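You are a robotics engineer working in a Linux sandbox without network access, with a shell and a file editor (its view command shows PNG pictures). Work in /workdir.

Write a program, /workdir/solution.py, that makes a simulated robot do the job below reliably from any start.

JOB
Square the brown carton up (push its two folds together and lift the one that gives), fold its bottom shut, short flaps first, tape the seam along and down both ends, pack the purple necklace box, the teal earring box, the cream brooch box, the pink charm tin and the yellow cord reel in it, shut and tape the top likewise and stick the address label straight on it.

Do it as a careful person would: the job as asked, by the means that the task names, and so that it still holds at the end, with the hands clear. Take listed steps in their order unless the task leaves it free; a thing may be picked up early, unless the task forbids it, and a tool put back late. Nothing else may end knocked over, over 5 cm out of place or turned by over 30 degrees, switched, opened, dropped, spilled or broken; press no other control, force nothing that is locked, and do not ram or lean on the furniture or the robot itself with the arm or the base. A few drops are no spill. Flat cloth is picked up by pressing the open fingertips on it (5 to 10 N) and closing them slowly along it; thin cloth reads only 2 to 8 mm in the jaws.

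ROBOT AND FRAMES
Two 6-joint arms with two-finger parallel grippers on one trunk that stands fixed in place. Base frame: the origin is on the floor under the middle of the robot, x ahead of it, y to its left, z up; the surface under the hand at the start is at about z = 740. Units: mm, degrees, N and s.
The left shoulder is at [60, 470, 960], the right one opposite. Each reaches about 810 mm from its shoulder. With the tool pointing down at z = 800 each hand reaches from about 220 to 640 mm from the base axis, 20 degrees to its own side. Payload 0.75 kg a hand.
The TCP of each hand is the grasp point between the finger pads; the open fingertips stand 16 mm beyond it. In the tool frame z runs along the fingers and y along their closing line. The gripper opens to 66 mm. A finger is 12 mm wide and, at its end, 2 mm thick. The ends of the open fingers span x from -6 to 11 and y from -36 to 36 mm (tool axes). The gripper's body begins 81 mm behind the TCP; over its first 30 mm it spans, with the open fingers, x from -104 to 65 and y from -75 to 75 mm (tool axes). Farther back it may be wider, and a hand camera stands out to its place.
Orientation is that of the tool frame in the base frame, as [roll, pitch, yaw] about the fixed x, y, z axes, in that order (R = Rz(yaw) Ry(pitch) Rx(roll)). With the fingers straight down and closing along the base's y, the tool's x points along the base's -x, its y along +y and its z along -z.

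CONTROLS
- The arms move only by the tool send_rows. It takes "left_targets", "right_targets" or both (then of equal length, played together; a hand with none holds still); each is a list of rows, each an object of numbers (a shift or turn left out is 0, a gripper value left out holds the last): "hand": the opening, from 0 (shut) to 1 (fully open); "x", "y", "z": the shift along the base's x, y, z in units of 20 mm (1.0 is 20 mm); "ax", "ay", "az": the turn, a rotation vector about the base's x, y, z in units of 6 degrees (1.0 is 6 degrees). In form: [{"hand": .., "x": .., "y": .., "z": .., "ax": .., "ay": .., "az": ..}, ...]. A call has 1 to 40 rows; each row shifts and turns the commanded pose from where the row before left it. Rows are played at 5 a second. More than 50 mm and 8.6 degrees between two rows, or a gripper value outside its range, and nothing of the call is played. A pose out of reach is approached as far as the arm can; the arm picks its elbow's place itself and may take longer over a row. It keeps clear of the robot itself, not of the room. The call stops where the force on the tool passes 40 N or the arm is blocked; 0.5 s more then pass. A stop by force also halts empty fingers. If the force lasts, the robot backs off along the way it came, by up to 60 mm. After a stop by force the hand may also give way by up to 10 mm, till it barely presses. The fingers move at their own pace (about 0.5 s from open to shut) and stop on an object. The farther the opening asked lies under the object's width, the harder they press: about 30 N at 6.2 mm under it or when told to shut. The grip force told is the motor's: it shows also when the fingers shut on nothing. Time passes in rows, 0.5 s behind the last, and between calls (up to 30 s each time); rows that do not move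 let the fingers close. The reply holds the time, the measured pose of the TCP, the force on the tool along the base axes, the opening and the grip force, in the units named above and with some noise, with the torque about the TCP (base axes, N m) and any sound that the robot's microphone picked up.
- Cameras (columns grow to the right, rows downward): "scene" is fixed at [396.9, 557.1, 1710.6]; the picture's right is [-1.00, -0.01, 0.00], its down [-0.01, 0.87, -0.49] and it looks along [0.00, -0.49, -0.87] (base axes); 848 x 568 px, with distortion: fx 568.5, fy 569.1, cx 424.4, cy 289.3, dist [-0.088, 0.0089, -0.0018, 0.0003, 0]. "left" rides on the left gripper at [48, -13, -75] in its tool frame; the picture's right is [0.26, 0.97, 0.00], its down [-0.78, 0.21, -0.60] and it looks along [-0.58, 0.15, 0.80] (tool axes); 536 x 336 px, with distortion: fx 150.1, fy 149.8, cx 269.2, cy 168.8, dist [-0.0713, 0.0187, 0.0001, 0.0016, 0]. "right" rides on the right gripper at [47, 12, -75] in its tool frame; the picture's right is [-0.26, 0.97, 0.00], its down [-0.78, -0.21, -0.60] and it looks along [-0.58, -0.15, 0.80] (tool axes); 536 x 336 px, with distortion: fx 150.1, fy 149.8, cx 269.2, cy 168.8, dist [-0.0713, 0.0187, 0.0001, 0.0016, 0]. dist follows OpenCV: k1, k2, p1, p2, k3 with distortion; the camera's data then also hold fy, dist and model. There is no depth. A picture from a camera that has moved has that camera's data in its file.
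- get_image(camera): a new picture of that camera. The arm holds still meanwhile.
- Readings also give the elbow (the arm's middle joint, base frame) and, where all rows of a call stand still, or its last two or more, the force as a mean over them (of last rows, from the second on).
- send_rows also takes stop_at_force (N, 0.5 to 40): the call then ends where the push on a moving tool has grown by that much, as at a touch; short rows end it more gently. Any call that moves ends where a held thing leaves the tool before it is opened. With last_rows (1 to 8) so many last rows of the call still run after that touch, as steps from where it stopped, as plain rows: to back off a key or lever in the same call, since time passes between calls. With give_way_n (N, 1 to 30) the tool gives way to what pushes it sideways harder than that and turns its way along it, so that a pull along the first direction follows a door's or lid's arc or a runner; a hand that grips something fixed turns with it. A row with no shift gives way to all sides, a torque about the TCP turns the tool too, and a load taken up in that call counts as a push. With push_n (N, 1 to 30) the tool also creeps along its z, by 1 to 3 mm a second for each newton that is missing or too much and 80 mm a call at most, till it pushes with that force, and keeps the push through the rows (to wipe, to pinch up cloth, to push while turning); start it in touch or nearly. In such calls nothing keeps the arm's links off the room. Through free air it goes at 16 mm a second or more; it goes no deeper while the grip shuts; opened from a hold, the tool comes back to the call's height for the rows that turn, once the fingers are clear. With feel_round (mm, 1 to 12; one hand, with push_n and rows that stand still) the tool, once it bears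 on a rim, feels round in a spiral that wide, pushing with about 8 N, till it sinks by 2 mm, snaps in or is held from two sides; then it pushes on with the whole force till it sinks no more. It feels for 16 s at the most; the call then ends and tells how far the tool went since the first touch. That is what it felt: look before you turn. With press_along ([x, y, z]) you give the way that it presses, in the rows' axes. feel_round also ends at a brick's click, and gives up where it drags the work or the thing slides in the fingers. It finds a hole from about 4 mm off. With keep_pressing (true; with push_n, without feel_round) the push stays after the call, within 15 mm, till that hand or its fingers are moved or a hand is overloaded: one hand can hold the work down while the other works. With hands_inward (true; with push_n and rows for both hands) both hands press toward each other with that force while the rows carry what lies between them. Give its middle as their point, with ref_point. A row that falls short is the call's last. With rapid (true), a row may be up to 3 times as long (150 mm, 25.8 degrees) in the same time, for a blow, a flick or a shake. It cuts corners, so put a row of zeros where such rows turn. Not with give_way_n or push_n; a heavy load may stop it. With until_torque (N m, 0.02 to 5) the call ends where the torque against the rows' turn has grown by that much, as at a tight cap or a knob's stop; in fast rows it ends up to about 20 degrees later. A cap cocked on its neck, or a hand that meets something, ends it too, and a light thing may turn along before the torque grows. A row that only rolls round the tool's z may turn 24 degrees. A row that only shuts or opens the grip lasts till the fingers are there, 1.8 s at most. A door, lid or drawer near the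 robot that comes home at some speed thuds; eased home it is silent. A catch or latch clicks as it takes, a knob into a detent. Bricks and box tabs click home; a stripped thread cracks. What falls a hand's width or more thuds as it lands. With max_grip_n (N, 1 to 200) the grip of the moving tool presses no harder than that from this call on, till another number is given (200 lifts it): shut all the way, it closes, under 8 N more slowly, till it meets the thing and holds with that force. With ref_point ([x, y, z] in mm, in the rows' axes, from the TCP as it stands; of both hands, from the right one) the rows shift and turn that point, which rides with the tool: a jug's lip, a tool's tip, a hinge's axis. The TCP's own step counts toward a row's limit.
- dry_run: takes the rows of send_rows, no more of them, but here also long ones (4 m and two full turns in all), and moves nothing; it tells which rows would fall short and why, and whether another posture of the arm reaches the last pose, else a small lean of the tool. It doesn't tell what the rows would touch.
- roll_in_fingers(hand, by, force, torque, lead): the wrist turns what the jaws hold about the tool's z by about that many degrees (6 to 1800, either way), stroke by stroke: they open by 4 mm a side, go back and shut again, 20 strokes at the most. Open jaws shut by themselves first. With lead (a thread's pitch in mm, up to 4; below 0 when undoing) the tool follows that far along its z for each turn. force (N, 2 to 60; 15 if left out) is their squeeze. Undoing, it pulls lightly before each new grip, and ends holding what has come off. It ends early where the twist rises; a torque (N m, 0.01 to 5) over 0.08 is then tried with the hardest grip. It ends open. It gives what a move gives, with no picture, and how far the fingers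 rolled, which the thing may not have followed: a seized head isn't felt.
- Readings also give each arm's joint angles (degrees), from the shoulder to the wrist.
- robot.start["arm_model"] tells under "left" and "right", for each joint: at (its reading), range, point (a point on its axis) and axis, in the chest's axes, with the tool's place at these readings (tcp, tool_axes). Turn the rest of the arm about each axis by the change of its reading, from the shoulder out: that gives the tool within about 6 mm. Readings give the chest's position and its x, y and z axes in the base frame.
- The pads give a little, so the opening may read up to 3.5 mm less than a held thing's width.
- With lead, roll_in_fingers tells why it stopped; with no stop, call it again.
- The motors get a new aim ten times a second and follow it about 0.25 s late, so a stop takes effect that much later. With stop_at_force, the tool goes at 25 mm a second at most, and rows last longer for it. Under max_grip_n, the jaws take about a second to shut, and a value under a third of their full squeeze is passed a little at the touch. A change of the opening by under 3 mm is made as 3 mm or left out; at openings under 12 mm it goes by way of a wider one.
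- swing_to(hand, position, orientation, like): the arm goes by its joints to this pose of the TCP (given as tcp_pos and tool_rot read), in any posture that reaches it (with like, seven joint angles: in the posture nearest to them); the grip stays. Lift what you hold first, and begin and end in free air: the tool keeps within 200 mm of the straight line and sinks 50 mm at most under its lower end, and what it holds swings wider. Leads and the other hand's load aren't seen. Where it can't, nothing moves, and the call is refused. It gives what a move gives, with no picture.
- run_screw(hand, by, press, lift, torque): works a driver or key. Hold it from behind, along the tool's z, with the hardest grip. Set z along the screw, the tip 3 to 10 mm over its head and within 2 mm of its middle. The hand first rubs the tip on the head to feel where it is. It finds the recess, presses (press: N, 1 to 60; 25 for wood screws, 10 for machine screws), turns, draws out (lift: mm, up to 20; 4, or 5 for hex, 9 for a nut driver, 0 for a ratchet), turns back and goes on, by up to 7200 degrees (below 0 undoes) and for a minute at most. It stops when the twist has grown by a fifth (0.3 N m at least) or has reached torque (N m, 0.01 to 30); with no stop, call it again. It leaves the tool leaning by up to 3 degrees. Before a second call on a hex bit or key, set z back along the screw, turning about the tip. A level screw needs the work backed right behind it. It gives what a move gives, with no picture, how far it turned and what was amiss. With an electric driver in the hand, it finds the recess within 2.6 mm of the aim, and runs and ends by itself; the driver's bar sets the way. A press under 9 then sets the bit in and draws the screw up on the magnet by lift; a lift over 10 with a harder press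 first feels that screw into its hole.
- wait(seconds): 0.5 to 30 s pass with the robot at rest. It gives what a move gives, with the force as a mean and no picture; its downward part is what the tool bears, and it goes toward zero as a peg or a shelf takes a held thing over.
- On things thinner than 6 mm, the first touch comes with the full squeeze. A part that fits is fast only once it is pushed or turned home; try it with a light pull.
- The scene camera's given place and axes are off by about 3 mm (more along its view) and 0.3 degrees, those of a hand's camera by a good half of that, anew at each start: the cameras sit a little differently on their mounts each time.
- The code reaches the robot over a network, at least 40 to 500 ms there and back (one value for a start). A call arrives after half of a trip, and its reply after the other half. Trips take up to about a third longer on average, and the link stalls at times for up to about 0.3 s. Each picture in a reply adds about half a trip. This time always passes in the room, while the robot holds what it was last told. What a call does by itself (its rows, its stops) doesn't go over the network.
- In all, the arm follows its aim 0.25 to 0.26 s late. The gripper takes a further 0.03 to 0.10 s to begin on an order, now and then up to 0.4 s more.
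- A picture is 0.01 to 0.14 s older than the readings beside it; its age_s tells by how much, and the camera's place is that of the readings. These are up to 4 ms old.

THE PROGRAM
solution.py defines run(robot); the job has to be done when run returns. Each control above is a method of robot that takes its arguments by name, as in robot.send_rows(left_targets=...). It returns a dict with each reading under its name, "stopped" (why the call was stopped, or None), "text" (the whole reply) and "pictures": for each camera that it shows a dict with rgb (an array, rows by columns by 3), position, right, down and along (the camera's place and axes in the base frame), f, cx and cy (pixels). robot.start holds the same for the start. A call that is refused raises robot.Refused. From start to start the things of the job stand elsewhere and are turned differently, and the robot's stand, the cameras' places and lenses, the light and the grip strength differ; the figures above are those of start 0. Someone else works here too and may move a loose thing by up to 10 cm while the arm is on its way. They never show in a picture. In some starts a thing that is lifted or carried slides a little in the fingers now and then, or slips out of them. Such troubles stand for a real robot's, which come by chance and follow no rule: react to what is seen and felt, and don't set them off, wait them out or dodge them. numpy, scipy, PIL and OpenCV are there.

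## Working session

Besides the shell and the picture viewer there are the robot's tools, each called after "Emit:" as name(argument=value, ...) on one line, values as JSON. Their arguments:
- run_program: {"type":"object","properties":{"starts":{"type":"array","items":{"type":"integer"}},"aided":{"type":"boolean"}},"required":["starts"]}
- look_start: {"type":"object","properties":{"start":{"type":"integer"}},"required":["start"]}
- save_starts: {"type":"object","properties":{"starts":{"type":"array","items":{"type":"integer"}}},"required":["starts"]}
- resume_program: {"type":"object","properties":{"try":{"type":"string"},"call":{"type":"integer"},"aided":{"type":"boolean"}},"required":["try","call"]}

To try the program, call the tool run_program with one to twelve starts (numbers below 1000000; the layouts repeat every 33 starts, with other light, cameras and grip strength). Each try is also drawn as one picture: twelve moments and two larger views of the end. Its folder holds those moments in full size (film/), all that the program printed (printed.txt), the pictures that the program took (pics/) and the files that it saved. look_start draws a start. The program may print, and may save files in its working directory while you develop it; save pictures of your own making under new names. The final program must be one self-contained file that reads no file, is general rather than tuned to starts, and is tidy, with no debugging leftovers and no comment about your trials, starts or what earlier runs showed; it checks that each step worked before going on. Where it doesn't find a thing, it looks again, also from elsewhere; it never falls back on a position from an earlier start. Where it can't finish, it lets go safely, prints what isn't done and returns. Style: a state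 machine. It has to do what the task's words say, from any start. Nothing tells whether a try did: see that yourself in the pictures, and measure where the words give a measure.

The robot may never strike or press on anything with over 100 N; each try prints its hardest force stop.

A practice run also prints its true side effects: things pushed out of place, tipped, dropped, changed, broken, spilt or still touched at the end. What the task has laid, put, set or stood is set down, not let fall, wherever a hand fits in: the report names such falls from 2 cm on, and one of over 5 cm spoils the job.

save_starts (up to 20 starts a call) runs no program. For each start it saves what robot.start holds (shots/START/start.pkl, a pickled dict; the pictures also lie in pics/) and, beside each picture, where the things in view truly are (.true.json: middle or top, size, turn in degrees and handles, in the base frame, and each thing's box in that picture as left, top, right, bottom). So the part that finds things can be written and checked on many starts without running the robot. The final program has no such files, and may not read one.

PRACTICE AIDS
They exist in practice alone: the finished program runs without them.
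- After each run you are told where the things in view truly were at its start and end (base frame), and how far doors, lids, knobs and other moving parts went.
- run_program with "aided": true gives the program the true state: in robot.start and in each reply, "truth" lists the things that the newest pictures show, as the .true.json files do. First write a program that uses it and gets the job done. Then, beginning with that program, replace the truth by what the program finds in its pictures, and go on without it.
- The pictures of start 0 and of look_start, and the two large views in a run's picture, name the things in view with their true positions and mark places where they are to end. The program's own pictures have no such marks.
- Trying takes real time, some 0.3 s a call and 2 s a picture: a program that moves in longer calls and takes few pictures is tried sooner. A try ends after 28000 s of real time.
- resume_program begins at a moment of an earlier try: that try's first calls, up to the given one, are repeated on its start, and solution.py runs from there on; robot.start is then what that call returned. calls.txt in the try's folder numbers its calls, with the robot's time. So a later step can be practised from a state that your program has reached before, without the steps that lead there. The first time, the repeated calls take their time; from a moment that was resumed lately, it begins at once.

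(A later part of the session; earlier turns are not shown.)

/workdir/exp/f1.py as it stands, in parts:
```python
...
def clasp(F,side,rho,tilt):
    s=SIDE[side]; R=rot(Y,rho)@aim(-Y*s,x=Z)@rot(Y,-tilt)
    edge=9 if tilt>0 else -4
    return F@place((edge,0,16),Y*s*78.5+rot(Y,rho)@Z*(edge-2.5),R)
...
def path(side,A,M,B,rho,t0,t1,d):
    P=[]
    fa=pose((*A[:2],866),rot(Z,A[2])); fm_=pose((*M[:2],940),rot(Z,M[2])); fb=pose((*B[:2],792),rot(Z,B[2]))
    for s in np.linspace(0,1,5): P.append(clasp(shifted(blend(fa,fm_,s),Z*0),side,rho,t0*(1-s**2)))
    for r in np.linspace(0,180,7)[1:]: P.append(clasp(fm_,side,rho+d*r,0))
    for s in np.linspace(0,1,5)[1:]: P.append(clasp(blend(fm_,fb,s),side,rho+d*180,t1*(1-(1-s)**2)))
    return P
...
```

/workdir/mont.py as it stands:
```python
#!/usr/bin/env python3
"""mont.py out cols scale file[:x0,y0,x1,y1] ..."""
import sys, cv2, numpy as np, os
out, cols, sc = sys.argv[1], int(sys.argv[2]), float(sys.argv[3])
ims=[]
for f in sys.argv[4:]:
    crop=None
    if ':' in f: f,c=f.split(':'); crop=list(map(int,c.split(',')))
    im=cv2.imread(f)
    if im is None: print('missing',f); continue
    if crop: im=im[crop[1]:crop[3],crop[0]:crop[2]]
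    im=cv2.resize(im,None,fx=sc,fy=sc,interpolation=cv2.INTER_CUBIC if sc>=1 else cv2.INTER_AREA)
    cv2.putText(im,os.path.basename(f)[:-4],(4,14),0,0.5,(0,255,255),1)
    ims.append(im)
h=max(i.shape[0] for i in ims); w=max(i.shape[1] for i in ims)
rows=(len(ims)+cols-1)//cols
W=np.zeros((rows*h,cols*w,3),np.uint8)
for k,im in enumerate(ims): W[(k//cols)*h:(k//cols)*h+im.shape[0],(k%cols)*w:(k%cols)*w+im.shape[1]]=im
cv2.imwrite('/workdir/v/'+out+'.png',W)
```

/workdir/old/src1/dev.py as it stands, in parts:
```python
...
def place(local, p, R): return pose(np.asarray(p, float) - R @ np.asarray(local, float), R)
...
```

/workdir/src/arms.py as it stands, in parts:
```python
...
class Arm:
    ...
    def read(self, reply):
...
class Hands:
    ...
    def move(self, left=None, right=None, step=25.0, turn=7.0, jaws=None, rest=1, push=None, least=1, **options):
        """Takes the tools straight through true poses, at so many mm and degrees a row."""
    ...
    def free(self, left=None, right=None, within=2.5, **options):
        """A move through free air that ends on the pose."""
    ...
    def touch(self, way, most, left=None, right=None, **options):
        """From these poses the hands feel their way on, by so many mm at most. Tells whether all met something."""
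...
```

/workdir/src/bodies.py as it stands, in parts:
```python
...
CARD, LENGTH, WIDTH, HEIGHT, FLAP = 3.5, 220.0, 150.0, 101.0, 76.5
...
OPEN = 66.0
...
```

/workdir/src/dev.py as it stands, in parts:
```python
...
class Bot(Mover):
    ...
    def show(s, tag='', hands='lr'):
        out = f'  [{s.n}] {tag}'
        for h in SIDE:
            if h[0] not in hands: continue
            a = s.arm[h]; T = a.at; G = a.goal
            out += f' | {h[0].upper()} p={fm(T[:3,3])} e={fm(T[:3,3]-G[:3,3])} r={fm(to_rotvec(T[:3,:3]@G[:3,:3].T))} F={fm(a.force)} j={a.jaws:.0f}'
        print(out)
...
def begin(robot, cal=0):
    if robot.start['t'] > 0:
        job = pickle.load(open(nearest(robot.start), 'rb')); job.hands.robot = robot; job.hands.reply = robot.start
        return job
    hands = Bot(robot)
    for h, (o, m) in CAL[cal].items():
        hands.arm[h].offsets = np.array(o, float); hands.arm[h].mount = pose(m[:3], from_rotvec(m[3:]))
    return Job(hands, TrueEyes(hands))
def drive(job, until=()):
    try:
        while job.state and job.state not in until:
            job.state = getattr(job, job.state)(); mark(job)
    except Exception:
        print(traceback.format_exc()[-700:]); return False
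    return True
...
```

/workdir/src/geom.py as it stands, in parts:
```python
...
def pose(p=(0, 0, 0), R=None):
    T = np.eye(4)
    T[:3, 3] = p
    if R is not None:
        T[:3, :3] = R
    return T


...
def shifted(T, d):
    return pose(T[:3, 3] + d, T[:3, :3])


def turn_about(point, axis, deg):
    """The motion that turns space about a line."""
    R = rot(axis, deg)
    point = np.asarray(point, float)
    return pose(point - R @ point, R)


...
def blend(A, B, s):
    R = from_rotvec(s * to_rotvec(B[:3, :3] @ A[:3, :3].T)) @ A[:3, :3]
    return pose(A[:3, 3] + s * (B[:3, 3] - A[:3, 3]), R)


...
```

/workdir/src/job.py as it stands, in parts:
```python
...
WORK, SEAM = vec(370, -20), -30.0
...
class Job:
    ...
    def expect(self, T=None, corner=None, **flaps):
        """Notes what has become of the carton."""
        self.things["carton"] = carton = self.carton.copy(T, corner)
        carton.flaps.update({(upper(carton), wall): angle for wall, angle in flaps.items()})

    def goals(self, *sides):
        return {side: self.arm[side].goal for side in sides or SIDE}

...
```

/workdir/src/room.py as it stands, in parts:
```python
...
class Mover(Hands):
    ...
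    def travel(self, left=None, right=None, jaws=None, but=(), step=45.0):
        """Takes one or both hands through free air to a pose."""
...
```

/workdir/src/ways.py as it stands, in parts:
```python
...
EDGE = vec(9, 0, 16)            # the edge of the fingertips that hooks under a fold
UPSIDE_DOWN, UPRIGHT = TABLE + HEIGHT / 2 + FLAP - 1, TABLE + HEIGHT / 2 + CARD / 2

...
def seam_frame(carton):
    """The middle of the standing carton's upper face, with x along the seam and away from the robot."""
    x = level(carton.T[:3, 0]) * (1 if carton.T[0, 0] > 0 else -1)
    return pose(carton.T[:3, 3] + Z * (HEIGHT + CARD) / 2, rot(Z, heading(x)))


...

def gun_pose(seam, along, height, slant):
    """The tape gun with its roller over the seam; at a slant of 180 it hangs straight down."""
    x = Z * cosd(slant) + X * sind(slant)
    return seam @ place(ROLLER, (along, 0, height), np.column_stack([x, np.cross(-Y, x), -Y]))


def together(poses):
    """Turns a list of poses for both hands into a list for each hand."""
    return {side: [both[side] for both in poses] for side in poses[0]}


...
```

```bash
cd /workdir/src; cat job.py
```

```text
from ways import *

# ---------------------------------------------------------------- the job

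PARK = {side: pose((230, 330 * SIDE[side], 1030), aim(leaning(-X, 10), x=-X)) for side in SIDE}
WORK, SEAM = vec(370, -20), -30.0
OPENING = ((15, 14, 23), (25, 9, 23), (35, 5, 24), (45, 2, 26), (60, 0, 30), (80, 0, 35), (100, 0, 40))   # corner, squeeze, lean
LANDING = ((112, None, 42, 42), (124, None, 45, 45), (136, None, 48, 48), (124, 36, 48, 48), (114, 28, 45, 46),
           (106, 20, 41, 44), (100, 12, 37, 42), (96, 6, 35, 42), (92, 2.5, 35, 42))                   # corner, roll, leans
GUN_GRIP = place((-4, 0, 16), (-38, -17, -26), aim(leaning(-X, 40), x=X))
RIM = LENGTH / 2 + CARD + ROLLER_RADIUS          # from the carton's middle to the roller's on an end wall
FAR_SLANT, NEAR_SLANT = 205.0, 124.0
TAPE_TRIES = ((0, 0), (0, 4), (14, 2), (-14, 2))         # how far off the seam, and how much harder


class Job:
    """The state machine: each state does one step, checks it and names the next."""

    def __init__(self, hands, eyes):
        self.hands, self.eyes, self.room, self.arm = hands, eyes, hands.room, hands.arm
        self.things = self.room.things
        self.state = "survey"
        self.homes = {}

    @property
    def carton(self):
        return self.things["carton"]

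    def expect(self, T=None, corner=None, **flaps):
        """Notes what has become of the carton."""
        self.things["carton"] = carton = self.carton.copy(T, corner)
        carton.flaps.update({(upper(carton), wall): angle for wall, angle in flaps.items()})

    def goals(self, *sides):
        return {side: self.arm[side].goal for side in sides or SIDE}

    def rate(self, ways, but=(), opening=None):
        return self.room.rate(ways, but, opening)

    def survey(self):
        self.hands.travel(**PARK)
        self.eyes.survey()
        self.homes = {name: thing.T for name, thing in self.things.items()}
        return "make_room"

    # ------------------------------------------------------------ squaring up

    def room_at_folds(self, carton):
        """How much room the hands have to get under the folds of the flat carton."""
        low = {side: TABLE + 2 for side in SIDE}
        ways = together([lifted(hooks(carton, (23, 23), 24, low), 60), hooks(carton, (23, 23), 24, low)])
        return self.rate(ways, ("table", "carton"), OPEN)

    def make_room(self):
        """Slides the flat carton to where both folds can be got at."""
        carton = self.carton
        if self.room_at_folds(carton) >= 5:
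            return "square"
        middle, yaw = carton.T[:3, 3], heading(carton.T[:3, 0])
        places = [shifted(turn_about(middle, Z, turn - yaw) @ carton.T, vec(x, y, middle[2]) - middle)
                  for x in range(380, 520, 20) for y in range(-110, 50, 10) for turn in range(60, 121, 10)]
        places.sort(key=lambda T: np.dot(gap(carton.T, T), (1, 3)))

        def rate(T):
            moved = carton.copy(T)
            space = self.room.space(moved.boxes(), ("carton",))
            return space - 100 if space < 8 else self.room_at_folds(moved)

        goal, _ = best(places, rate, 9)
        along = level(carton.T[:3, 0])
        press = {side: fingertips(middle * [1, 1, 0] + along * SIDE[side] * 110 + Z * (TABLE + 10),
                                  aim(leaning(along * SIDE[side], 23), x=-along * SIDE[side])) for side in SIDE}
        self.hands.travel(**lifted(press, 40), jaws={side: OPEN for side in SIDE})
        self.hands.move(**press, step=8)
        self.hands.move(push={side: -Z * 12 for side in SIDE}, least=3)
        slide = [blend(carton.T, goal, s) @ inv(carton.T) for s in np.linspace(0, 1, 6)[1:]]
        self.hands.move(**{side: [M @ press[side] for M in slide] for side in SIDE}, step=8, turn=3)
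        self.hands.move(**lifted(self.goals(), 50), push={side: 0 * Z for side in SIDE}, step=12)
        self.expect(goal)
        self.eyes.carton()
        return "square"

    def square(self):
        """Pushes the two folds together, lifts them as they give, bends the tube past square and lays it down."""
        hands, flat = self.hands, self.carton
        along = level(flat.T[:3, 0])
        inward = {side: -along * SIDE[side] for side in SIDE}

        def edges():
            return {side: apply(self.arm[side].at, EDGE) for side in SIDE}

        def squeeze(force):
            return {side: inward[side] * force for side in SIDE}

        start = hooks(flat, (23, 23), 24, {side: TABLE for side in SIDE})
        hands.travel(**lifted(start, 50), jaws={side: OPEN for side in SIDE})
        hands.free(**lifted(start, 18), step=12)
        hands.touch(**lifted(start, 8), way=-Z, most=20)
        table = {side: p[2] for side, p in edges().items()}
        heights = {"left": table["left"] + 1.5, "right": table["right"] + 4.5}
        hands.move(**hooks(flat, (23, 23), 24, heights), step=4)
        for _ in range(4):
            hands.move(**{side: shifted(self.arm[side].goal, Z * 0.6 * (heights[side] - p[2]) + inward[side] * 3)
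                          for side, p in edges().items()}, step=3, rest=2)
        hands.move(push=squeeze(12), least=4)
        toward = -level(flat.T[:3, 2])
        for force in (16, 20, 24):
            hands.move(left=shifted(self.arm["left"].goal, toward * 3), right=shifted(self.arm["right"].goal, toward * 3 + Z * 5),
                       push=squeeze(force), least=4)
        self.note("pinched", table, edges())
        floor = np.mean(list(table.values())) - 1.5
        middle = sum(edges().values()) / 2

        def raised(corner, lift=0.0):
            tube = lying(Z * (floor + lift), along, corner, even_roll(corner))
            return tube.copy(shifted(tube.T, (middle - tube.T[:3, 3]) * [1, 1, 0]))

        for corner, force, lean in OPENING:
            hands.move(**hooks(raised(corner), (lean, lean), -5), push=squeeze(force), step=6, turn=3, rest=0)
            self.note(corner, edges())

        def landing(crease):
            tubes = [lying(vec(*crease, floor + 4 * (corner > 120)), Y, corner, roll or even_roll(corner)) for corner, roll, *_ in LANDING]
            return tubes, [hooks(tube, step[2:], -5) for tube, step in zip(tubes, LANDING)]

        def rate(crease):
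            tubes, poses = landing(crease)
            away = {side: shifted(T, Y * SIDE[side] * 20) for side, T in poses[-1].items()}
            return min(self.room.space(tubes[-1].boxes(), ("carton",)) - 10, self.rate(together(poses[2::3] + [away]), ("table", "carton"), OPEN))

        crease, _ = best([(x, y) for y in range(-140, -250, -15) for x in (470, 490, 450)], rate, 10)
        tubes, poses = landing(crease)
        here, there = raised(100, 8), lying(vec(*crease, floor + 8), Y, 100, even_roll(100))
        carry = [hooks(here.copy(blend(here.T, there.T, s)), (40, 40), -5) for s in np.linspace(0, 1, 6)]
        hands.move(**together(carry + poses[:3]), step=6, turn=3, rest=15)
        hands.move(**together(poses[3:]), step=6, turn=3)
        hands.move(left=shifted(self.arm["left"].goal, Y * 20), step=4)
        hands.move(left=shifted(self.arm["left"].goal, Z * 80), right=shifted(self.arm["right"].goal, -Y * 45), step=6)
        self.things["carton"] = lying(vec(*crease, TABLE + CARD), Y, 82, 0)
        self.eyes.carton()
        return "stand_up"

    def stand_up(self):
        """Takes the lying tube by its short bottom flaps and stands it on its top flaps."""
        hands, tube = self.hands, self.carton

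        def grips(carton, pitch):
            out = {}
            for side in SIDE:
                F = carton.flap(BOTTOM, side, 0)
                up = F[:3, 0] * np.sign(F[:3, 0] @ carton.T[:3, 1])
                out[side] = pose(apply(F, Z * (FLAP - 18)), aim(-F[:3, 2] * cosd(pitch) - up * sind(pitch), x=-up))
            return out

        def turning(pitch):
            path = []
            for a, share in ((0, 0), (20, 0.15), (45, 0.5), (70, 0.85), (90, 1)):
                p = tube.T[:3, 3] + share * (vec(350, -15, 0) - tube.T[:3, 3])
                p[2] = TABLE + (HEIGHT / 2 + FLAP) * sind(a) + (WIDTH / 2 + CARD) * cosd(a) + 9
                path.append(tube.copy(pose(p, rot(Y, a) @ np.column_stack([Y, Z, X])), 90))
            path.append(tube.copy(standing(p, 90, BOTTOM), 90))
            return path[-1], [grips(carton, pitch) for carton in path]

        def approach(pitch):
            return [{side: backed(T, 45) for side, T in grips(tube, pitch).items()}, grips(tube, pitch)]

        pitch, _ = best((30, 25, 35, 20), lambda pitch: self.rate(together(approach(pitch) + turning(pitch)[1]), ("carton",), 40), 10)
        near, grip = approach(pitch)
        hands.travel(**near, jaws={side: 40 for side in SIDE})
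        hands.free(**grip, step=10)
        hands.grip(left=0, right=0)
        stood, poses = turning(pitch)
        hands.move(**together(poses[:-1]), step=12, turn=4, rest=0)
        hands.move(**poses[-1], step=4)
        hands.grip(left=30, right=30)
        self.things["carton"] = stood
        R = aim(leaning(-X, 0), x=-X)
        hands.move(**{side: [on_flap(stood, side, 0, radius, R, 0) for radius in (55, 100)] for side in SIDE}, step=10, turn=5)
        self.eyes.carton()
        return "fold_short"

    # ------------------------------------------------------------ folding

    def fold(self, walls, axes, most, force, hold):
        """Each hand pushes one of two facing flaps in: level till both lean, so that neither shoves the carton, then down."""
        hands, carton = self.hands, self.carton

        def at(angle, out=3.0, radius=None):
            radius = radius or np.interp(angle, (0, 25, 45, 90, 165), (42, 46, 57, 48, 40))
            return {side: on_flap(carton, wall, angle, radius, axes(side, angle), out) for side, wall in walls.items()}

        def sweep(start, end, **options):
            hands.move(**together([at(angle) for angle in np.linspace(start, end, 2 + abs(end - start) // 12)]), **options)

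        inward = {side: -carton.wall(wall)[:3, 1] for side, wall in walls.items()}
        hands.travel(**at(0, 30, 100), jaws={side: 0 for side in SIDE})
        hands.free(**at(0, 22), step=12)
        hands.move(**at(0), step=8, rest=0)
        sweep(0, 45, step=6, push={side: way * force for side, way in inward.items()})
        strayed = sum(arm.at[:3, 3] - arm.goal[:3, 3] for arm in self.arm.values()) @ inward["left"] / 2
        self.note("strayed", strayed, {s: a.at[:3, 3] - a.goal[:3, 3] for s, a in self.arm.items()})
        carton = carton.copy(shifted(carton.T, inward["left"] * strayed))
        sweep(45, most, step=8, push={side: -carton.flap(upper(carton), wall, most)[:3, 1] * force for side, wall in walls.items()}, rest=hold)
        sweep(most, round(most * 0.3), step=12, push={side: 0 * Z for side in SIDE}, rest=0)
        hands.move(**{side: shifted(T, Z * 50 - inward[side] * 60) for side, T in self.goals().items()})

    def fold_short(self):
        """Bends both short flaps far in, so that they come to rest shut."""
        carton = self.carton
        walls = {side: carton.facing(Y * SIDE[side], SHORT) for side in SIDE}
        toward = -level(carton.wall(carton.facing(X, LONG))[:3, 1])
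        self.fold(walls, lambda side, angle: aim(leaning(carton.wall(walls[side])[:3, 1], np.interp(angle, (90, 140, 175), (15, 0, -6))), x=toward), 165, 3, 30)
        self.expect(**{wall: 90.0 for wall in SHORT})
        self.eyes.carton()
        return "turn"

    def turn(self):
        """Turns the standing carton by its near long flap till the seam points away from the robot."""
        hands, carton = self.hands, self.carton
        wall = carton.facing(-X, LONG)
        F = carton.flap(BOTTOM, wall)
        goal = turn_about(carton.T[:3, 3], Z, wrap(SEAM - 90 - heading(carton.wall(wall)[:3, 1]))) @ carton.T
        goal[:2, 3] = WORK

        def way(lean):
            grip = pose(apply(F, Z * (FLAP - 15)), aim(leaning(np.cross(Z, F[:3, 1]), lean), x=-np.cross(Z, F[:3, 1])))
            poses = [blend(shifted(carton.T, Z), shifted(goal, Z), s) @ inv(carton.T) @ grip for s in np.linspace(0, 1, 10)]
            return [shifted(grip, Z * 50), grip] + poses + [shifted(poses[-1], Z * 45)]

        lean, _ = best((0, -10, -20, 10), lambda lean: self.rate({"right": way(lean)}, ("carton",), 40), 10)
        poses = way(lean)
        hands.travel(left=PARK["left"], right=poses[0], jaws={"right": 40})
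        hands.free(right=poses[1], step=10)
        hands.grip(right=0)
        hands.move(right=poses[2:-1], step=10, turn=4)
        hands.grip(right=40)
        hands.move(right=poses[-1])
        self.expect(goal)
        self.eyes.carton()
        return "fold_long"

    def fold_long(self):
        """Folds both long flaps down on the short ones; they spring half open again."""
        carton = self.carton
        walls = {side: carton.facing(Y * SIDE[side], LONG) for side in SIDE}
        toward = -seam_frame(carton)[:3, 0]
        self.fold(walls, lambda side, angle: aim(leaning(carton.wall(walls[side])[:3, 1], np.interp(angle, (0, 90), (20, 35))), x=toward), 96, 4.5, 15)
        self.expect(**{wall: 45.0 for wall in LONG})
        self.eyes.carton()
        return "fetch_gun"

    # ------------------------------------------------------------ taping

    def fetch_gun(self):
        hands, arm = self.hands, self.arm["right"]
        gun = self.eyes.thing("gun")
        grip = gun.T @ GUN_GRIP
        hands.travel(right=shifted(grip, Z * 70), jaws={"right": OPEN})
        hands.free(right=shifted(grip, Z * 12), step=12, within=4)
        hands.touch(-Z, 21, right=shifted(grip, Z * 6))
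        hands.move(right=shifted(arm.at, Z * 1.5), step=4)
        hands.grip(right=0)
        arm.load, arm.hold = gun, inv(arm.at) @ gun.T
        hands.move(right=shifted(arm.goal, Z * 40), step=8, rest=0)
        arm.weight = 4.0
        hands.move(right=shifted(arm.goal, Z * 120), step=12)
        self.eyes.held("right")
        return "hold_flaps"

    def press(self, T, above):
        """The left hand comes down on the carton and stays there, pressing."""
        self.hands.travel(left=shifted(T, Z * above), jaws={"left": OPEN})
        self.hands.move(left=T, step=8, rest=0)
        self.hands.move(push={"left": -Z * 20}, least=3)

    def let_up(self):
        self.hands.move(left=shifted(self.arm["left"].goal, Z * 25), push={"left": 0 * Z}, step=10)

    def hold_flaps(self):
        self.press(seam_frame(self.carton) @ fingertips((-60, 0, 0), aim(leaning(-X, 25), x=X)), 85)
        self.expect(**{wall: 90.0 for wall in LONG})
        self.eyes.carton()
        self.aside = 0.0
        return "tape_far_end"

    def roll(self, *way, along=0.0, down=0.0, step=4, **options):
        """Takes the gun's roller through places by the seam, pressing so; tells how often tape was heard to come off."""
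        hands, seam = self.hands, seam_frame(self.carton) @ pose(Y * self.aside)
        before = hands.heard["rip"]
        hands.move(right=[gun_pose(seam, *place) @ inv(self.arm["right"].hold) for place in way] or None,
                   push={"right": seam[:3, 0] * along - Z * down}, step=step, turn=3, **options)
        self.note("roll", way[-1:], along, down, "rips", hands.heard["rip"] - before, "T", self.arm["right"].torque @ seam[:3, 1])
        return hands.heard["rip"] - before

    def tape_far_end(self):
        """Sticks the tape's end on the far wall and brings it up over the edge."""
        self.hands.travel(right=gun_pose(seam_frame(self.carton), RIM + 30, 40, 190) @ inv(self.arm["right"].hold), step=25)
        self.eyes.held("right")
        for self.aside, more in TAPE_TRIES:
            force = 17 + more
            self.roll((RIM + 25, 0, FAR_SLANT), (RIM + 25, -38, FAR_SLANT), step=12, rest=0)
            heard = self.roll((RIM, -38, FAR_SLANT), along=-force, least=6)
            self.eyes.held("right", ("scene",), keep=False)
            if heard + self.roll((RIM, -10, FAR_SLANT), along=-force, step=3):
                break
        else:
            raise Trouble("the tape does not stick to the far wall")
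        self.roll((RIM, 2, FAR_SLANT), along=-force)
        self.eyes.held("right", ("scene",), keep=False)
        self.roll((RIM - 10, 10, FAR_SLANT), least=4)
        self.eyes.held("right")
        self.roll((RIM + 2, 10, 192), (RIM - 6, 19, 188), (LENGTH / 2, 20, 183), (LENGTH / 2 - 6, 16, 175), rest=0)
        return "tape_seam"

    def lay(self, start, end):
        """Rolls along a stretch of the seam, again if need be, till the tape is heard to stick all the way."""
        slant = lambda along: np.interp(along, (-100, 100), (150, 172))
        wanted, heard, middle = round((start - end) / 20) - 1, 0, self.aside
        for aside in (0, 12, -12):
            self.aside = middle + aside
            self.roll((start, 16, slant(start)), step=12, rest=0)
            heard += self.roll((start, ROLLER_RADIUS, slant(start)), down=10, least=2)
            heard += self.roll((end, ROLLER_RADIUS, slant(end)), down=10, step=3.4)
            if heard >= wanted:
                return
            self.roll((end, 20, slant(end)))
        raise Trouble("the tape does not stick along the seam")

    def tape_seam(self):
        """Tapes the far half of the seam, moves the holding hand aside and tapes the near half."""
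        self.lay(LENGTH / 2 - 6, 22)
        self.let_up()
        self.press(seam_frame(self.carton) @ fingertips((0, 56, 0), aim(leaning(Y, 35), x=-Y)), 25)
        self.eyes.held("right")
        self.lay(22, 10 - LENGTH / 2)
        return "tape_near_end"

    def tape_near_end(self):
        """Rolls the tape down the near wall and draws the gun away till the tape parts."""
        self.roll((10 - LENGTH / 2, 15, 138), least=2)
        self.eyes.held("right")
        self.roll((6 - RIM, 16, 132), (-RIM - 4, 8, NEAR_SLANT), rest=0)
        middle = self.aside
        for aside, more in TAPE_TRIES:
            self.aside, force = middle + aside, 13 + more
            self.roll((-RIM - 5, -6, NEAR_SLANT), rest=0)
            heard = self.roll((-RIM, -6, NEAR_SLANT), along=force, least=5)
            self.eyes.held("right", ("scene",), keep=False)
            if heard + self.roll((-RIM, -46, NEAR_SLANT), along=force, step=3):
                break
            self.roll((-RIM - 8, -46, NEAR_SLANT))
        else:
            raise Trouble("the tape does not stick to the near wall")
        self.eyes.held("right", ("scene",), keep=False)
        self.roll((-RIM - 25, -25, 132), step=6, rest=0)
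        self.roll((-RIM - 30, 20, 142), (-RIM - 10, 60, 155), step=12)
        self.let_up()
        return "return_gun"

    def return_gun(self):
        hands, arm = self.hands, self.arm["right"]
        home = self.homes["gun"]
        hands.travel(left=PARK["left"], right=shifted(home @ GUN_GRIP, Z * 80), step=25)
        self.eyes.held("right")
        down = home @ GUN_GRIP
        hands.free(right=shifted(down, Z * 30), step=12, within=4)
        arm.weight = 2.0
        hands.touch(-Z, 24, right=shifted(down, Z * 9))
        hands.move(right=shifted(arm.at, Z * 1.5), step=4)
        arm.load.T, arm.load, arm.weight = home, None, 0.0
        hands.grip(right=OPEN)
        hands.move(right=shifted(arm.goal, Z * 80))
        self.eyes.thing("gun")
        return "flip"
```

```bash
cd /workdir/src; cat dev.py mock.py; cat ../exp/f1.py
```

```text
"""Development helpers: resumable state, truth, printing."""
import pickle, os, time, json, sys, traceback
from job import *
from scipy.optimize import least_squares
np.set_printoptions(precision=1, suppress=True, linewidth=200, legacy='1.25')
CAL = {0: dict(left=([-0.5,-0.4,0.4,2.0,-0.6,0.8],[-2.2,-0.4,1.5,-0.6,-0.3,-2.2]), right=([-1.1,0,0.1,3.2,-1.2,0.5],[3.7,1.9,-1.5,-0.3,-0.8,1.2]))}
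NAMES = {'purple necklace box':'necklace box','teal earring box':'earring box','cream brooch box':'brooch box','pink charm tin':'charm tin','yellow cord reel':'cord reel','grey project board':'board','red tape gun':'gun','address label':'label'}
fm = lambda v, m='%.0f': ','.join(m % x for x in np.ravel(v))
def key(r):
    return '/workdir/states/%s_%s_%s.pkl' % (r['t'], '_'.join(map(str, r['left_tcp_pos'])), '_'.join(map(str, r['right_tcp_pos'])))
def nearest(r):
    want = np.array([r['t'], *r['left_tcp_pos'], *r['right_tcp_pos']]); c = []
    for f in os.listdir('/workdir/states'):
        d = np.abs(np.array(f[:-4].split('_'), float) - want)
        if d[0] < 0.35 and d[1:].max() < 1.2: c.append((round(d[0], 1) + (d[1:].max() > 0.55), -os.path.getmtime('/workdir/states/' + f), f))
    return '/workdir/states/' + min(c)[2]
def txt(a):
    if isinstance(a, dict): return '{' + ' '.join(f'{str(k)[:1]}:{txt(v)}' for k, v in a.items()) + '}'
    if isinstance(a, np.ndarray): return fm(a, '%.1f')
    if isinstance(a, float): return '%.1f' % a
    return str(a)
class Bot(Mover):
    n = 0
    def __getstate__(s): return {k: v for k, v in s.__dict__.items() if k not in ('robot', 'reply')}
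    def call(s, name, **kw):
        s.n += 1
        if not hasattr(s, 'heard'): s.heard = collections.Counter()
        r = super().call(name, **kw)
        for l in r['text'].split('\n'):
            if 'heard' in l and 'rip' not in l: print(f'    [{s.n}]', l)
        return r
    def play(s, *a, **kw):
        r = super().play(*a, **kw)
        if r: print(f'    [{s.n}] STOP', r[:400 if 'FULL' in os.environ else 90])
        return r
    def show(s, tag='', hands='lr'):
        out = f'  [{s.n}] {tag}'
        for h in SIDE:
            if h[0] not in hands: continue
            a = s.arm[h]; T = a.at; G = a.goal
            out += f' | {h[0].upper()} p={fm(T[:3,3])} e={fm(T[:3,3]-G[:3,3])} r={fm(to_rotvec(T[:3,:3]@G[:3,:3].T))} F={fm(a.force)} j={a.jaws:.0f}'
        print(out)
def gun_true(t, prior):
    c = np.array(t['centre']); h = np.array(t['handles'][0]) - c
    def res(v):
        R = from_rotvec(v) @ prior[:3, :3]
        return np.r_[R @ vec(-93.2, -17, 0) - h, np.degrees(np.arccos(np.clip(R[2, 2], -1, 1))) - t['tilt'], wrap(heading(R[:, 0]) - t['yaw']) * np.hypot(*R[:2, 0]), v * 0.05]
    return pose(c, from_rotvec(least_squares(res, vec(.1, .1, .1)).x) @ prior[:3, :3])
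def carton_true(truth, guess=None):
    if guess is None:
        t = truth['brown carton']; A = rot(Z, t['yaw'] + 180) @ X; guess = Carton(pose(t['centre'], np.column_stack([A, Z, np.cross(A, Z)])))
    c = guess.copy(); T0 = c.T; obs = []
    for k, t in truth.items():
        if not k.startswith('brown carton') or 'inside' in k: continue
        w = k.split()[2:]
        if not w: obs.append(('wall', 'front', t))
        elif w[1] == 'wall':
            obs.append(('wall', w[0], t)); c.corner = t['now'] if w[0] != 'back' else 180 - t['now']
        else:
            e = TOP if w[1] == 'top' else BOTTOM; c.flaps[e, w[0]] = t['now']; obs.append((e, w[0], t))
    if not obs: return c
    def res(v):
        c.T = pose(T0[:3, 3] + v[:3], from_rotvec(v[3:]) @ T0[:3, :3]); r = [v * 0.003]
        for e, w, t in obs:
            if e == 'wall': r.append(c.wall(w)[:3, 3] - t['centre'])
            else:
                F = c.flap(e, w); r += [F[:3, 3] - t['pivot'], apply(F, Z * FLAP / 2) - t['centre'], 60 * np.cross(F[:3, 0], t['axis'])]
        return np.concatenate(r)
    s = least_squares(res, np.ones(6) * 0.01); r = res(s.x); c.err = np.abs(r[6:]).max()
    return c
def ctxt(c): return f'c={fm(c.T[:3,3])} x={fm(c.T[:3,0],"%.2f")} z={fm(c.T[:3,2],"%.2f")} th={c.corner:.1f} B={fm([c.flaps[BOTTOM,w] for w in WALLS])} T={fm([c.flaps[TOP,w] for w in WALLS])}'
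def true_things(truth):
    out = {}
    for k, t in truth.items():
        if k not in NAMES: continue
        n = NAMES[k]; out[n] = Thing(n, pose(t['centre'], rot(Z, t['yaw'] + 90 * (n == 'label'))), SHAPES[n]); out[n].tilt = t.get('tilt', 0)
        if n == 'label': out['feeder'] = Thing('feeder', out[n].T, SHAPES['feeder'])
    return out
class TrueEyes:
    def __init__(s, hands): s.hands = hands; s.things = hands.room.things; s.truth = {}
    def look(s, cams=('scene',), name=None):
        s.truth = {}
        for cam in cams:
            r = s.hands.call('get_image', camera=cam); p = r['pictures'][cam]
            s.truth.update({t['name']: t for t in r.get('truth', [])})
            nm = f'{s.hands.n:04d}{cam[0]}' + ('_' + str(name) if name else '')
            cv2.imwrite(nm + '.png', p['rgb'][..., ::-1])
            pickle.dump(dict(pic=p, truth=r.get('truth'), arm=s.hands.arm, things=s.things), open(nm + '.pkl', 'wb'))
        return s.truth
    def survey(s):
        t = s.look(('scene', 'left', 'right')); s.things.update(true_things(t)); s.things['carton'] = carton_true(t)
    def carton(s, cams=('scene',), name=None, keep=True):
        was = s.things['carton']; c = carton_true(s.look(cams, name), was); d = gap(was.T, c.T)
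        if keep: s.things['carton'] = c
        print(f'    [{s.hands.n}] {name or ""}', ctxt(c), 'off %.0f/%.0f' % d)
        return c
    def thing(s, name):
        t = true_things(s.look(('scene', 'left', 'right')))
        if name in t: s.things[name].T = t[name].T
        return s.things[name]
    def held(s, side, cams=None, name=None, keep=True):
        arm = s.hands.arm[side]; t = s.look(cams or ('scene', side), name); was = arm.at @ arm.hold
        if arm.load.name == 'gun':
            if 'red tape gun' not in t: print('    no gun'); return
            G = gun_true(t['red tape gun'], was); d = inv(was) @ G; S = seam_frame(s.things['carton']); L = inv(S) @ G
            print(f'    [{s.hands.n}] {name or ""} gun off', fm(to_rotvec(d[:3, :3])), fm(d[:3, 3]), 'roller', fm(apply(L, ROLLER)), 'slant %.0f' % (np.degrees(np.arctan2(L[0, 0], L[2, 0])) % 360), 'axis', fm(L[[0, 2], 2] * 57.3), 'j=%.0f' % arm.jaws)
            if keep: arm.hold = inv(arm.at) @ G
def note(s, *a): print(f'    [{s.hands.n}]', *map(txt, a))
Job.note = note
def mark(job):
    """makes a moment that can be resumed"""
    job.hands.move(jaws={'left': job.arm['left'].opening}, rest=0)
    pickle.dump(job, open(key(job.hands.reply), 'wb'))
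    print(f'[{job.hands.n}] t={job.hands.reply["t"]:.0f} {job.state}')
def begin(robot, cal=0):
    if robot.start['t'] > 0:
        job = pickle.load(open(nearest(robot.start), 'rb')); job.hands.robot = robot; job.hands.reply = robot.start
        return job
    hands = Bot(robot)
    for h, (o, m) in CAL[cal].items():
        hands.arm[h].offsets = np.array(o, float); hands.arm[h].mount = pose(m[:3], from_rotvec(m[3:]))
    return Job(hands, TrueEyes(hands))
def drive(job, until=()):
    try:
        while job.state and job.state not in until:
            job.state = getattr(job, job.state)(); mark(job)
    except Exception:
        print(traceback.format_exc()[-700:]); return False
    return True
CAMS = dict(left=([48, -13, -75], [[0.26, 0.97, 0], [-0.78, 0.21, -0.6], [-0.58, 0.15, 0.8]]), right=([47, 12, -75], [[-0.26, 0.97, 0], [-0.78, -0.21, -0.6], [-0.58, -0.15, 0.8]]))
def camera_pose(h, p, target, up=Z, low=22):
    """tool pose with the camera at p, the target `low` degrees above the picture's middle"""
    u, _, vt = np.linalg.svd(np.column_stack(CAMS[h][1])); C = u @ vt @ rot(X, low)
    a = unit(target - p); d = unit(-up + a * (up @ a)); W = np.column_stack([np.cross(d, a), d, a])
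    return place(CAMS[h][0], p, W @ C.T)
"""A kinematic stand-in for the robot, to check reach and clearance offline."""
from dev import *
class MockHands(Mover):
    n = 0; rows = 0
    def __init__(s, start):
        s.robot = None; s.reply = dict(start, text=''); s.arm = {side: Arm(side, start) for side in SIDE}; s.room = Room(s.arm); s.worst = {}; s.heard = collections.Counter()
    def play(s, joints, jaws, lag=1.0, **o):
        for side, v in jaws.items(): s.arm[side].opening = v
        s.n += 1; s.rows += len(next(iter(joints.values()))) + 3
        for side, run in joints.items():
            a = s.arm[side]; Q = np.array([q for q, p in run])
            s.keep('ease ' + side[0], s.room.ease(side, Q))
            s.keep('jump ' + side[0], 40 - np.abs(np.diff(np.vstack([a.aimed, Q]), axis=0)).max())
            names = {}
            for b in s.room.boxes(('carton', 'table')): names.setdefault(b.name, []).append(b)
            s.keep('self ' + side[0], s.room.clearance(side, Q, []).min())
            for n, bs in names.items(): s.keep(n + ' ' + side[0], s.room.clearance(side, Q, bs, most=20).min() if s.room.clearance(side, Q, [], most=20).min() >= 20 else 99)
            o = other(side); Qo = [q for q, p in joints[o]] if o in joints else [s.arm[o].aimed] * len(Q)
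            s.keep('arms', min(s.room.clearance(side, Q[i], body(s.arm[o], Qo[i]))[0] for i in range(0, len(Q), 2)))
        for side, run in joints.items():
            a = s.arm[side]; a.aimed = run[-1][0].copy(); a.q = a.aimed.copy(); a.raw = forward(side, a.q)[0]; a.push = run[-1][1]
            a.jaws = a.opening; a.lost = False
        s.heard.update(rip=3, snap=1)
    def keep(s, k, v): s.worst[k] = min(s.worst.get(k, 99), v)
    def show(s, *a, **k): pass
class MockEyes:
    def __init__(s, hands, truth): s.hands = hands; s.things = hands.room.things; s.truth = truth
    def survey(s): s.things.update(true_things(s.truth)); s.things['carton'] = carton_true(s.truth)
    def carton(s, *a, **k): return s.things['carton']
    def thing(s, name): return s.things[name]
    def held(s, *a, **k): pass
def layout(n):
    out = {}
    f = f'/workdir/layouts/{n}.json'
    if os.path.exists(f): return json.load(open(f))
    for cam in ('scene', 'left', 'right'):
        for t in json.load(open(f'/workdir/shots/{n}/pics/000_{cam}.true.json'))['things']: out[t['name']] = t
    out.setdefault('red tape gun', dict(centre=[440, -305, 769], yaw=0))
    return out
def mock(n, until=(), verbose=True, limit=8):
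    hands = MockHands(pickle.load(open(f'/workdir/shots/{n}/start.pkl', 'rb'))); job = Job(hands, MockEyes(hands, layout(n))); job.note = lambda *a: None
    hands.room.things.update(true_things(layout(n)))
    while job.state and job.state not in until:
        hands.worst = {}; st = job.state; t = time.time(); r0 = hands.rows
        try: job.state = getattr(job, st)()
        except Trouble as e: print(n, st, 'TROUBLE', e); break
        bad = {k: round(v) for k, v in hands.worst.items() if v < (limit if k[:4] != 'ease' else 2)}
        if verbose or bad: print(n, st, bad, '%.1fs cpu, %.0f s' % (time.time() - t, (hands.rows - r0) / 5) if verbose else '')
    return job
if __name__ == '__main__':
    for n in eval(sys.argv[1]): mock(n, sys.argv[2].split(',') if len(sys.argv) > 2 else (), len(sys.argv) > 3)
import sys; sys.path[:0]=['/workdir/src']
from mock import *
hands=MockHands(pickle.load(open('/workdir/shots/0/start.pkl','rb'))); room=hands.room
room.things.update(true_things(layout(0)))
def clasp(F,side,rho,tilt):
    s=SIDE[side]; R=rot(Y,rho)@aim(-Y*s,x=Z)@rot(Y,-tilt)
    edge=9 if tilt>0 else -4
    return F@place((edge,0,16),Y*s*78.5+rot(Y,rho)@Z*(edge-2.5),R)
print(clasp(np.eye(4),'left',0,40)[:3,2],clasp(np.eye(4),'right',0,40)[:3,2])
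def path(side,A,M,B,rho,t0,t1,d):
    P=[]
    fa=pose((*A[:2],866),rot(Z,A[2])); fm_=pose((*M[:2],940),rot(Z,M[2])); fb=pose((*B[:2],792),rot(Z,B[2]))
    for s in np.linspace(0,1,5): P.append(clasp(shifted(blend(fa,fm_,s),Z*0),side,rho,t0*(1-s**2)))
    for r in np.linspace(0,180,7)[1:]: P.append(clasp(fm_,side,rho+d*r,0))
    for s in np.linspace(0,1,5)[1:]: P.append(clasp(blend(fm_,fb,s),side,rho+d*180,t1*(1-(1-s)**2)))
    return P
def score(side,P):
    arm=hands.arm[side]; Q=[arm.solve(T) for T in P]
    if any(q is None for q in Q): return -99
    Q=np.array(Q)
    if np.abs(np.diff(Q,axis=0)).max()>65: return -98
    r=min(room.ease(side,Q),Q[:,4].min()-15)
    return min(r,room.clearance(side,Q,room.boxes()).min()) if r>0 else r
if __name__=='__main__':
  for A,B in (((356,-27,-31),(360,20,-30)),((356,-27,-31),(370,20,-15)),((356,-27,-31),(380,10,0)),((380,0,0),(380,10,0))):
    for M in ((400,0,0),(400,0,15),(400,-30,30)):
      for d in (1,-1):
        o=[]
        for side in SIDE:
            c=[(round(score(side,path(side,A,M,B,rho,t0,t1,d))),rho,t0,t1) for rho in range(-180,180,30) for t0 in (-45,-30,30,45) for t1 in (-40,40)]
            o.append(sorted(c)[::-1][:2])
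        print(A,B,M,d,o)
```

```bash
cd /workdir/src; python3 - <<'E'
s=open('ways.py').read()
s=s.replace('''def gun_pose(''','''def clasp(middle, roll, tilt):
    """Both hands with their open fingertips on the long walls, rolled so far about the line between them."""
    edge = np.clip(2.5 + tilt, -4, 9)
    out = {}
    for side, s in SIDE.items():
        M = rot(Y, roll + CLASP_ROLL[side])
        out[side] = middle @ place((edge, 0, 16), M @ vec(0, s * (WIDTH / 2 + CARD), edge - 2.5), M @ aim(-Y * s, x=Z) @ rot(Y, -tilt))
    return out


def gun_pose(''')
s=s.replace('''UPSIDE_DOWN, UPRIGHT''','''CLASP_ROLL = {"left": 0.0, "right": 30.0}
UPSIDE_DOWN, UPRIGHT''',1)
open('ways.py','w').write(s)
s=open('job.py').read()
s=s.replace('''WORK, SEAM = vec(370, -20), -30.0''','''WORK, SEAM = vec(370, -20), -30.0
FLIP, PACKING = vec(400, 0, 940), vec(360, 20)''')
s+='''
    # ------------------------------------------------------------ packing

    def flip(self):
        """Clasps the carton between both hands, turns it over in the air and stands it on its taped bottom."""
        hands = self.hands
        carton = self.eyes.carton()
        start = shifted(seam_frame(carton), -Z * (HEIGHT + CARD) / 2)
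        high, end = pose(FLIP), pose((*PACKING, UPRIGHT), rot(Z, SEAM))
        rise = [clasp(blend(start, high, s), 0, 40 * (1 - s * s)) for s in np.linspace(0, 1, 7)]
        roll = [clasp(high, -a, 0) for a in range(15, 181, 15)]
        sink = [clasp(blend(high, shifted(end, Z * 14), s), -180, -40 * (1 - (1 - s) ** 2)) for s in np.linspace(0, 1, 7)[1:]]

        def inward(middle, by):
            return {side: -middle[:3, 1] * SIDE[side] * by for side in SIDE}

        def apart(poses, middle, by):
            return {side: shifted(poses[side], d) for side, d in inward(middle, -by).items()}

        hands.travel(**apart(rise[0], start, 30), jaws={side: OPEN for side in SIDE})
        hands.free(**apart(rise[0], start, 8), step=10)
        hands.move(**rise[0], step=4, rest=0)
        hands.move(push=inward(start, 10), least=4)
        self.hands.show('clasped'); self.eyes.carton(keep=False)
        hands.move(**together(rise[1:]), push=inward(high, 10), step=10, turn=4)
        self.hands.show('high'); self.eyes.carton(keep=False)
        hands.move(**together(roll[:6]), turn=6)
        self.expect(turn_about(FLIP, Y, -90) @ high @ inv(start) @ carton.T)
        self.hands.show('half'); self.eyes.carton(keep=False)
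        hands.move(**together(roll[6:]), turn=6)
        self.expect(turn_about(FLIP, Y, -180) @ high @ inv(start) @ carton.T)
        self.hands.show('rolled'); self.eyes.carton(keep=False)
        hands.move(**together(sink), push=inward(end, 10), step=10, turn=4)
        self.expect(end @ pose(R=rot(Y, 180)) @ inv(start) @ carton.T)
        self.hands.show('low'); self.eyes.carton(keep=False)
        hands.move(**clasp(shifted(end, -Z * 3), -180, -40), step=4)
        self.hands.show('down'); self.eyes.carton(keep=False)
        hands.move(**apart(self.goals(), end, 25), push=inward(end, 0), step=6)
        self.eyes.carton()
        return "spread"
'''
open('job.py','w').write(s)
s=open('mock.py').read()
s=s.replace('''    def keep(s, k, v)''','''    def touch(s, way, most, left=None, right=None, **o): return s.move(left=left, right=right) or True
    def keep(s, k, v)''')
open('mock.py','w').write(s)
E
python3 mock.py "[0]" spread v
cat > /workdir/solution.py <<'E'
import sys; sys.path[:0]=['/workdir/src','/workdir/exp']
from dev import *
def run(robot):
    j=begin(robot); drive(j,('spread',))
E
```

```text
0 survey {} 0.1s cpu, 2 s
0 make_room {} 3.5s cpu, 12 s
0 square {} 1.3s cpu, 49 s
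0 stand_up {} 2.5s cpu, 27 s
0 fold_short {} 0.7s cpu, 22 s
0 turn {} 0.3s cpu, 14 s
0 fold_long {} 0.5s cpu, 18 s
0 fetch_gun {'gun r': -10} 0.2s cpu, 14 s
0 hold_flaps {} 0.1s cpu, 9 s
0 tape_far_end {} 0.5s cpu, 23 s
0 tape_seam {} 1.0s cpu, 34 s
0 tape_near_end {} 0.4s cpu, 21 s
0 return_gun {} 0.4s cpu, 17 s
0 flip {} 0.7s cpu, 31 s
```

Emit:
resume_program(try="074_start0", call=159, aided=true)

```text
start 0: the program ran to its end; ended at 400 s after 21 calls; force stops 2, the hardest at 44 N; side effects: none; picture: runs/075_start0/film.png
truly, at the start (base frame, mm): brown carton middle [484.0, 89.0, 742.0], turned -87.0 degrees; purple necklace box middle [355.0, 327.0, 765.0], turned 92.0 degrees; teal earring box middle [459.0, 288.0, 767.0], turned 92.0 degrees; cream brooch box middle [451.0, 381.0, 766.0], turned 92.0 degrees; pink charm tin middle [558.0, 296.0, 768.0], turned 95.0 degrees; yellow cord reel middle [551.0, 390.0, 769.0], turned 95.0 degrees; address label middle [405.0, -452.0, 815.0], turned -93.0 degrees; brown carton back bottom flap middle [402.0, -65.0, 751.0], turned to 0.0 degrees (shut 90.0, open 0.0); brown carton back wall middle [491.0, -61.0, 751.0], turned to 178.0 degrees (shut 90.0, open 0.0); brown carton front bottom flap middle [396.0, 85.0, 742.0], turned to 0.0 degrees (shut 90.0, open 0.0); brown carton left bottom flap middle [398.0, 120.0, 748.0], turned to 0.0 degrees (shut 90.0, open 0.0); brown carton back top flap middle [580.0, -57.0, 751.0], turned to 0.0 degrees (shut 90.0, open 0.0); brown carton left wall middle [483.0, 124.0, 748.0], turned to 2.0 degrees (shut 90.0, open 0.0); red tape gun middle [450.0, -293.0, 769.0], turned -3.0 degrees; grey project board middle [460.0, 336.0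, 745.0], turned 95.0 degrees; brown carton front top flap middle [573.0, 92.0, 742.0], turned to 0.0 degrees (shut 90.0, open 0.0)
truly, at the end (base frame, mm): brown carton middle [440.0, -74.0, 866.0], turned -5.0 degrees; purple necklace box middle [355.0, 327.0, 765.0], turned 92.0 degrees; brown carton inside top [447.0, 2.0, 911.0], turned -5.0 degrees; teal earring box middle [459.0, 288.0, 767.0], turned 92.0 degrees; cream brooch box middle [451.0, 381.0, 766.0], turned 92.0 degrees; pink charm tin middle [558.0, 296.0, 768.0], turned 95.0 degrees; yellow cord reel middle [551.0, 390.0, 769.0], turned 95.0 degrees; address label middle [405.0, -452.0, 815.0], turned -93.0 degrees; brown carton back bottom flap middle [457.0, 40.0, 917.0], turned to 90.3 degrees (shut 90.0, open 0.0); brown carton back wall middle [460.0, 78.0, 866.0], turned to 92.6 degrees (shut 90.0, open 0.0); brown carton front bottom flap middle [444.0, -36.0, 917.0], turned to 90.3 degrees (shut 90.0, open 0.0); brown carton left bottom flap middle [376.0, 7.0, 910.0], turned to 94.9 degrees (shut 90.0, open 0.0); brown carton left wall middle [339.0, 12.0, 866.0], turned to 87.4 degrees (shut 90.0, open 0.0); brown carton right bottom flap middle [524.0, -3.0, 911.0], turned to 93.0 degrees (shut 90.0, open 0.0); brown carton back top flap middle [460.0, 77.0, 778.0], turned to 1.8 degrees (shut 90.0, open 0.0); brown carton right wall middle [562.0, -8.0, 866.0], turned to 87.4 degrees (shut 90.0, open 0.0)
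truly, parts that move: brown carton back bottom flap turns from 90 (shut) to 0 (open) degrees: 0 at the start, 0 to 90.4 on the way, 90.3 at the end; brown carton back wall turns from 90 (shut) to 0 (open) degrees: 178 at the start, 92.6 to 178 on the way, 92.6 at the end; brown carton front bottom flap turns from 90 (shut) to 0 (open) degrees: 0 at the start, 0 to 90.4 on the way, 90.3 at the end; brown carton left bottom flap turns from 90 (shut) to 0 (open) degrees: 0 at the start, 0 to 95.3 on the way, 94.9 at the end; brown carton back top flap turns from 90 (shut) to 0 (open) degrees: 0 at the start, -1.9 to 3.6 on the way, 1.8 at the end; brown carton left wall turns from 90 (shut) to 0 (open) degrees: 2 at the start, 2 to 87.4 on the way, 87.4 at the end; brown carton front top flap turns from 90 (shut) to 0 (open) degrees: 0 at the start, 0 to 0 on the way, 0 at the end; brown carton right bottom flap turns from 90 (shut) to 0 (open) degrees: 93.4 at the start, 93 to 93.4 on the way, 93 at the end
    [160]  c=359,-28,866 x=-0.86,0.51,-0.00 z=0.00,0.00,-1.00 th=87.4 B=90,95,90,93 T=1,0,0,0 off 1/0
  [166] clasped | L p=404,52,873 e=-3,-2,-3 r=0,0,-0 F=-4,13,2 j=66 | R p=315,-112,876 e=1,3,1 r=-0,0,0 F=-8,-13,5 j=66
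    [167]  c=357,-30,866 x=-0.86,0.50,0.00 z=-0.00,0.00,-1.00 th=87.4 B=90,95,90,93 T=1,0,1,0 off 2/0
  [168] high | L p=395,88,938 e=-5,-7,0 r=-0,-0,-1 F=3,-1,4 j=66 | R p=394,-86,940 e=-5,9,2 r=-0,-0,1 F=-10,-5,5 j=66
    [169]  c=374,8,866 x=-1.00,0.03,0.00 z=0.00,0.00,-1.00 th=87.4 B=90,95,90,93 T=1,0,1,0 off 39/29
  [170] half | L p=397,87,957 e=-5,-8,17 r=-2,1,-2 F=-11,8,17 j=63 | R p=394,-84,951 e=-8,10,12 r=1,1,2 F=-9,-6,8 j=65
    [171]  c=406,3,866 x=-1.00,0.10,0.00 z=-0.00,0.00,-1.00 th=87.4 B=90,95,90,93 T=1,0,-0,0 off 74/90
  [172] rolled | L p=396,88,948 e=-4,-7,5 r=-0,-1,-1 F=2,-4,-4 j=66 | R p=396,-85,945 e=-5,9,3 r=0,0,1 F=8,4,-8 j=66
    [173]  c=451,2,866 x=-1.00,0.08,0.00 z=-0.00,0.00,-1.00 th=87.4 B=90,95,90,93 T=1,0,0,0 off 90/180
    [174] STOP stopped in row 13 (left hand): the force on the tool passed its limit at 40 N (the reading
  [174] low | L p=416,90,931 e=-0,1,-0 r=0,0,0 F=8,-1,1 j=66 | R p=391,-78,943 e=-0,-0,1 r=0,-0,-0 F=-1,2,2 j=66
    [175]  c=450,-3,866 x=-1.00,0.09,0.00 z=-0.00,0.00,-1.00 th=87.4 B=90,95,90,93 T=1,0,-2,0 off 119/180
    [176] STOP stopped in row 20 (right hand): the force on the tool passed its limit at 44 N (the readin
  [176] down | L p=423,86,931 e=-0,0,1 r=-0,-0,-0 F=-0,0,1 j=66 | R p=388,-72,939 e=-0,-0,-0 r=0,-0,-0 F=0,2,1 j=66
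    [177]  c=450,4,866 x=-1.00,0.09,0.00 z=-0.00,0.00,-1.00 th=87.4 B=90,95,90,93 T=1,0,4,0 off 118/180
    [179]  c=450,2,866 x=-1.00,0.09,0.00 z=-0.00,0.00,-1.00 th=87.4 B=90,95,90,93 T=1,0,2,0 off 118/180
[180] t=400 spread
```

```bash
cd /workdir/runs/075_start0; ls; ls pics | tail -12; python3 /workdir/mont.py m 2 2 0167s.png:250,120,650,420 0169s.png:250,120,650,420 0171s.png:250,120,650,420 0173s.png:250,120,650,420
```

```text
0160s.pkl
0160s.png
0167s.pkl
0167s.png
0169s.pkl
0169s.png
0171s.pkl
0171s.png
0173s.pkl
0173s.png
0175s.pkl
0175s.png
0177s.pkl
0177s.png
0179s.pkl
0179s.png
calls.txt
film
film.png
pics
printed.txt
solution.py
213_scene.json
213_scene.png
215_scene.json
215_scene.png
217_scene.json
217_scene.png
219_scene.json
219_scene.png
221_scene.json
221_scene.png
223_scene.json
223_scene.png
```

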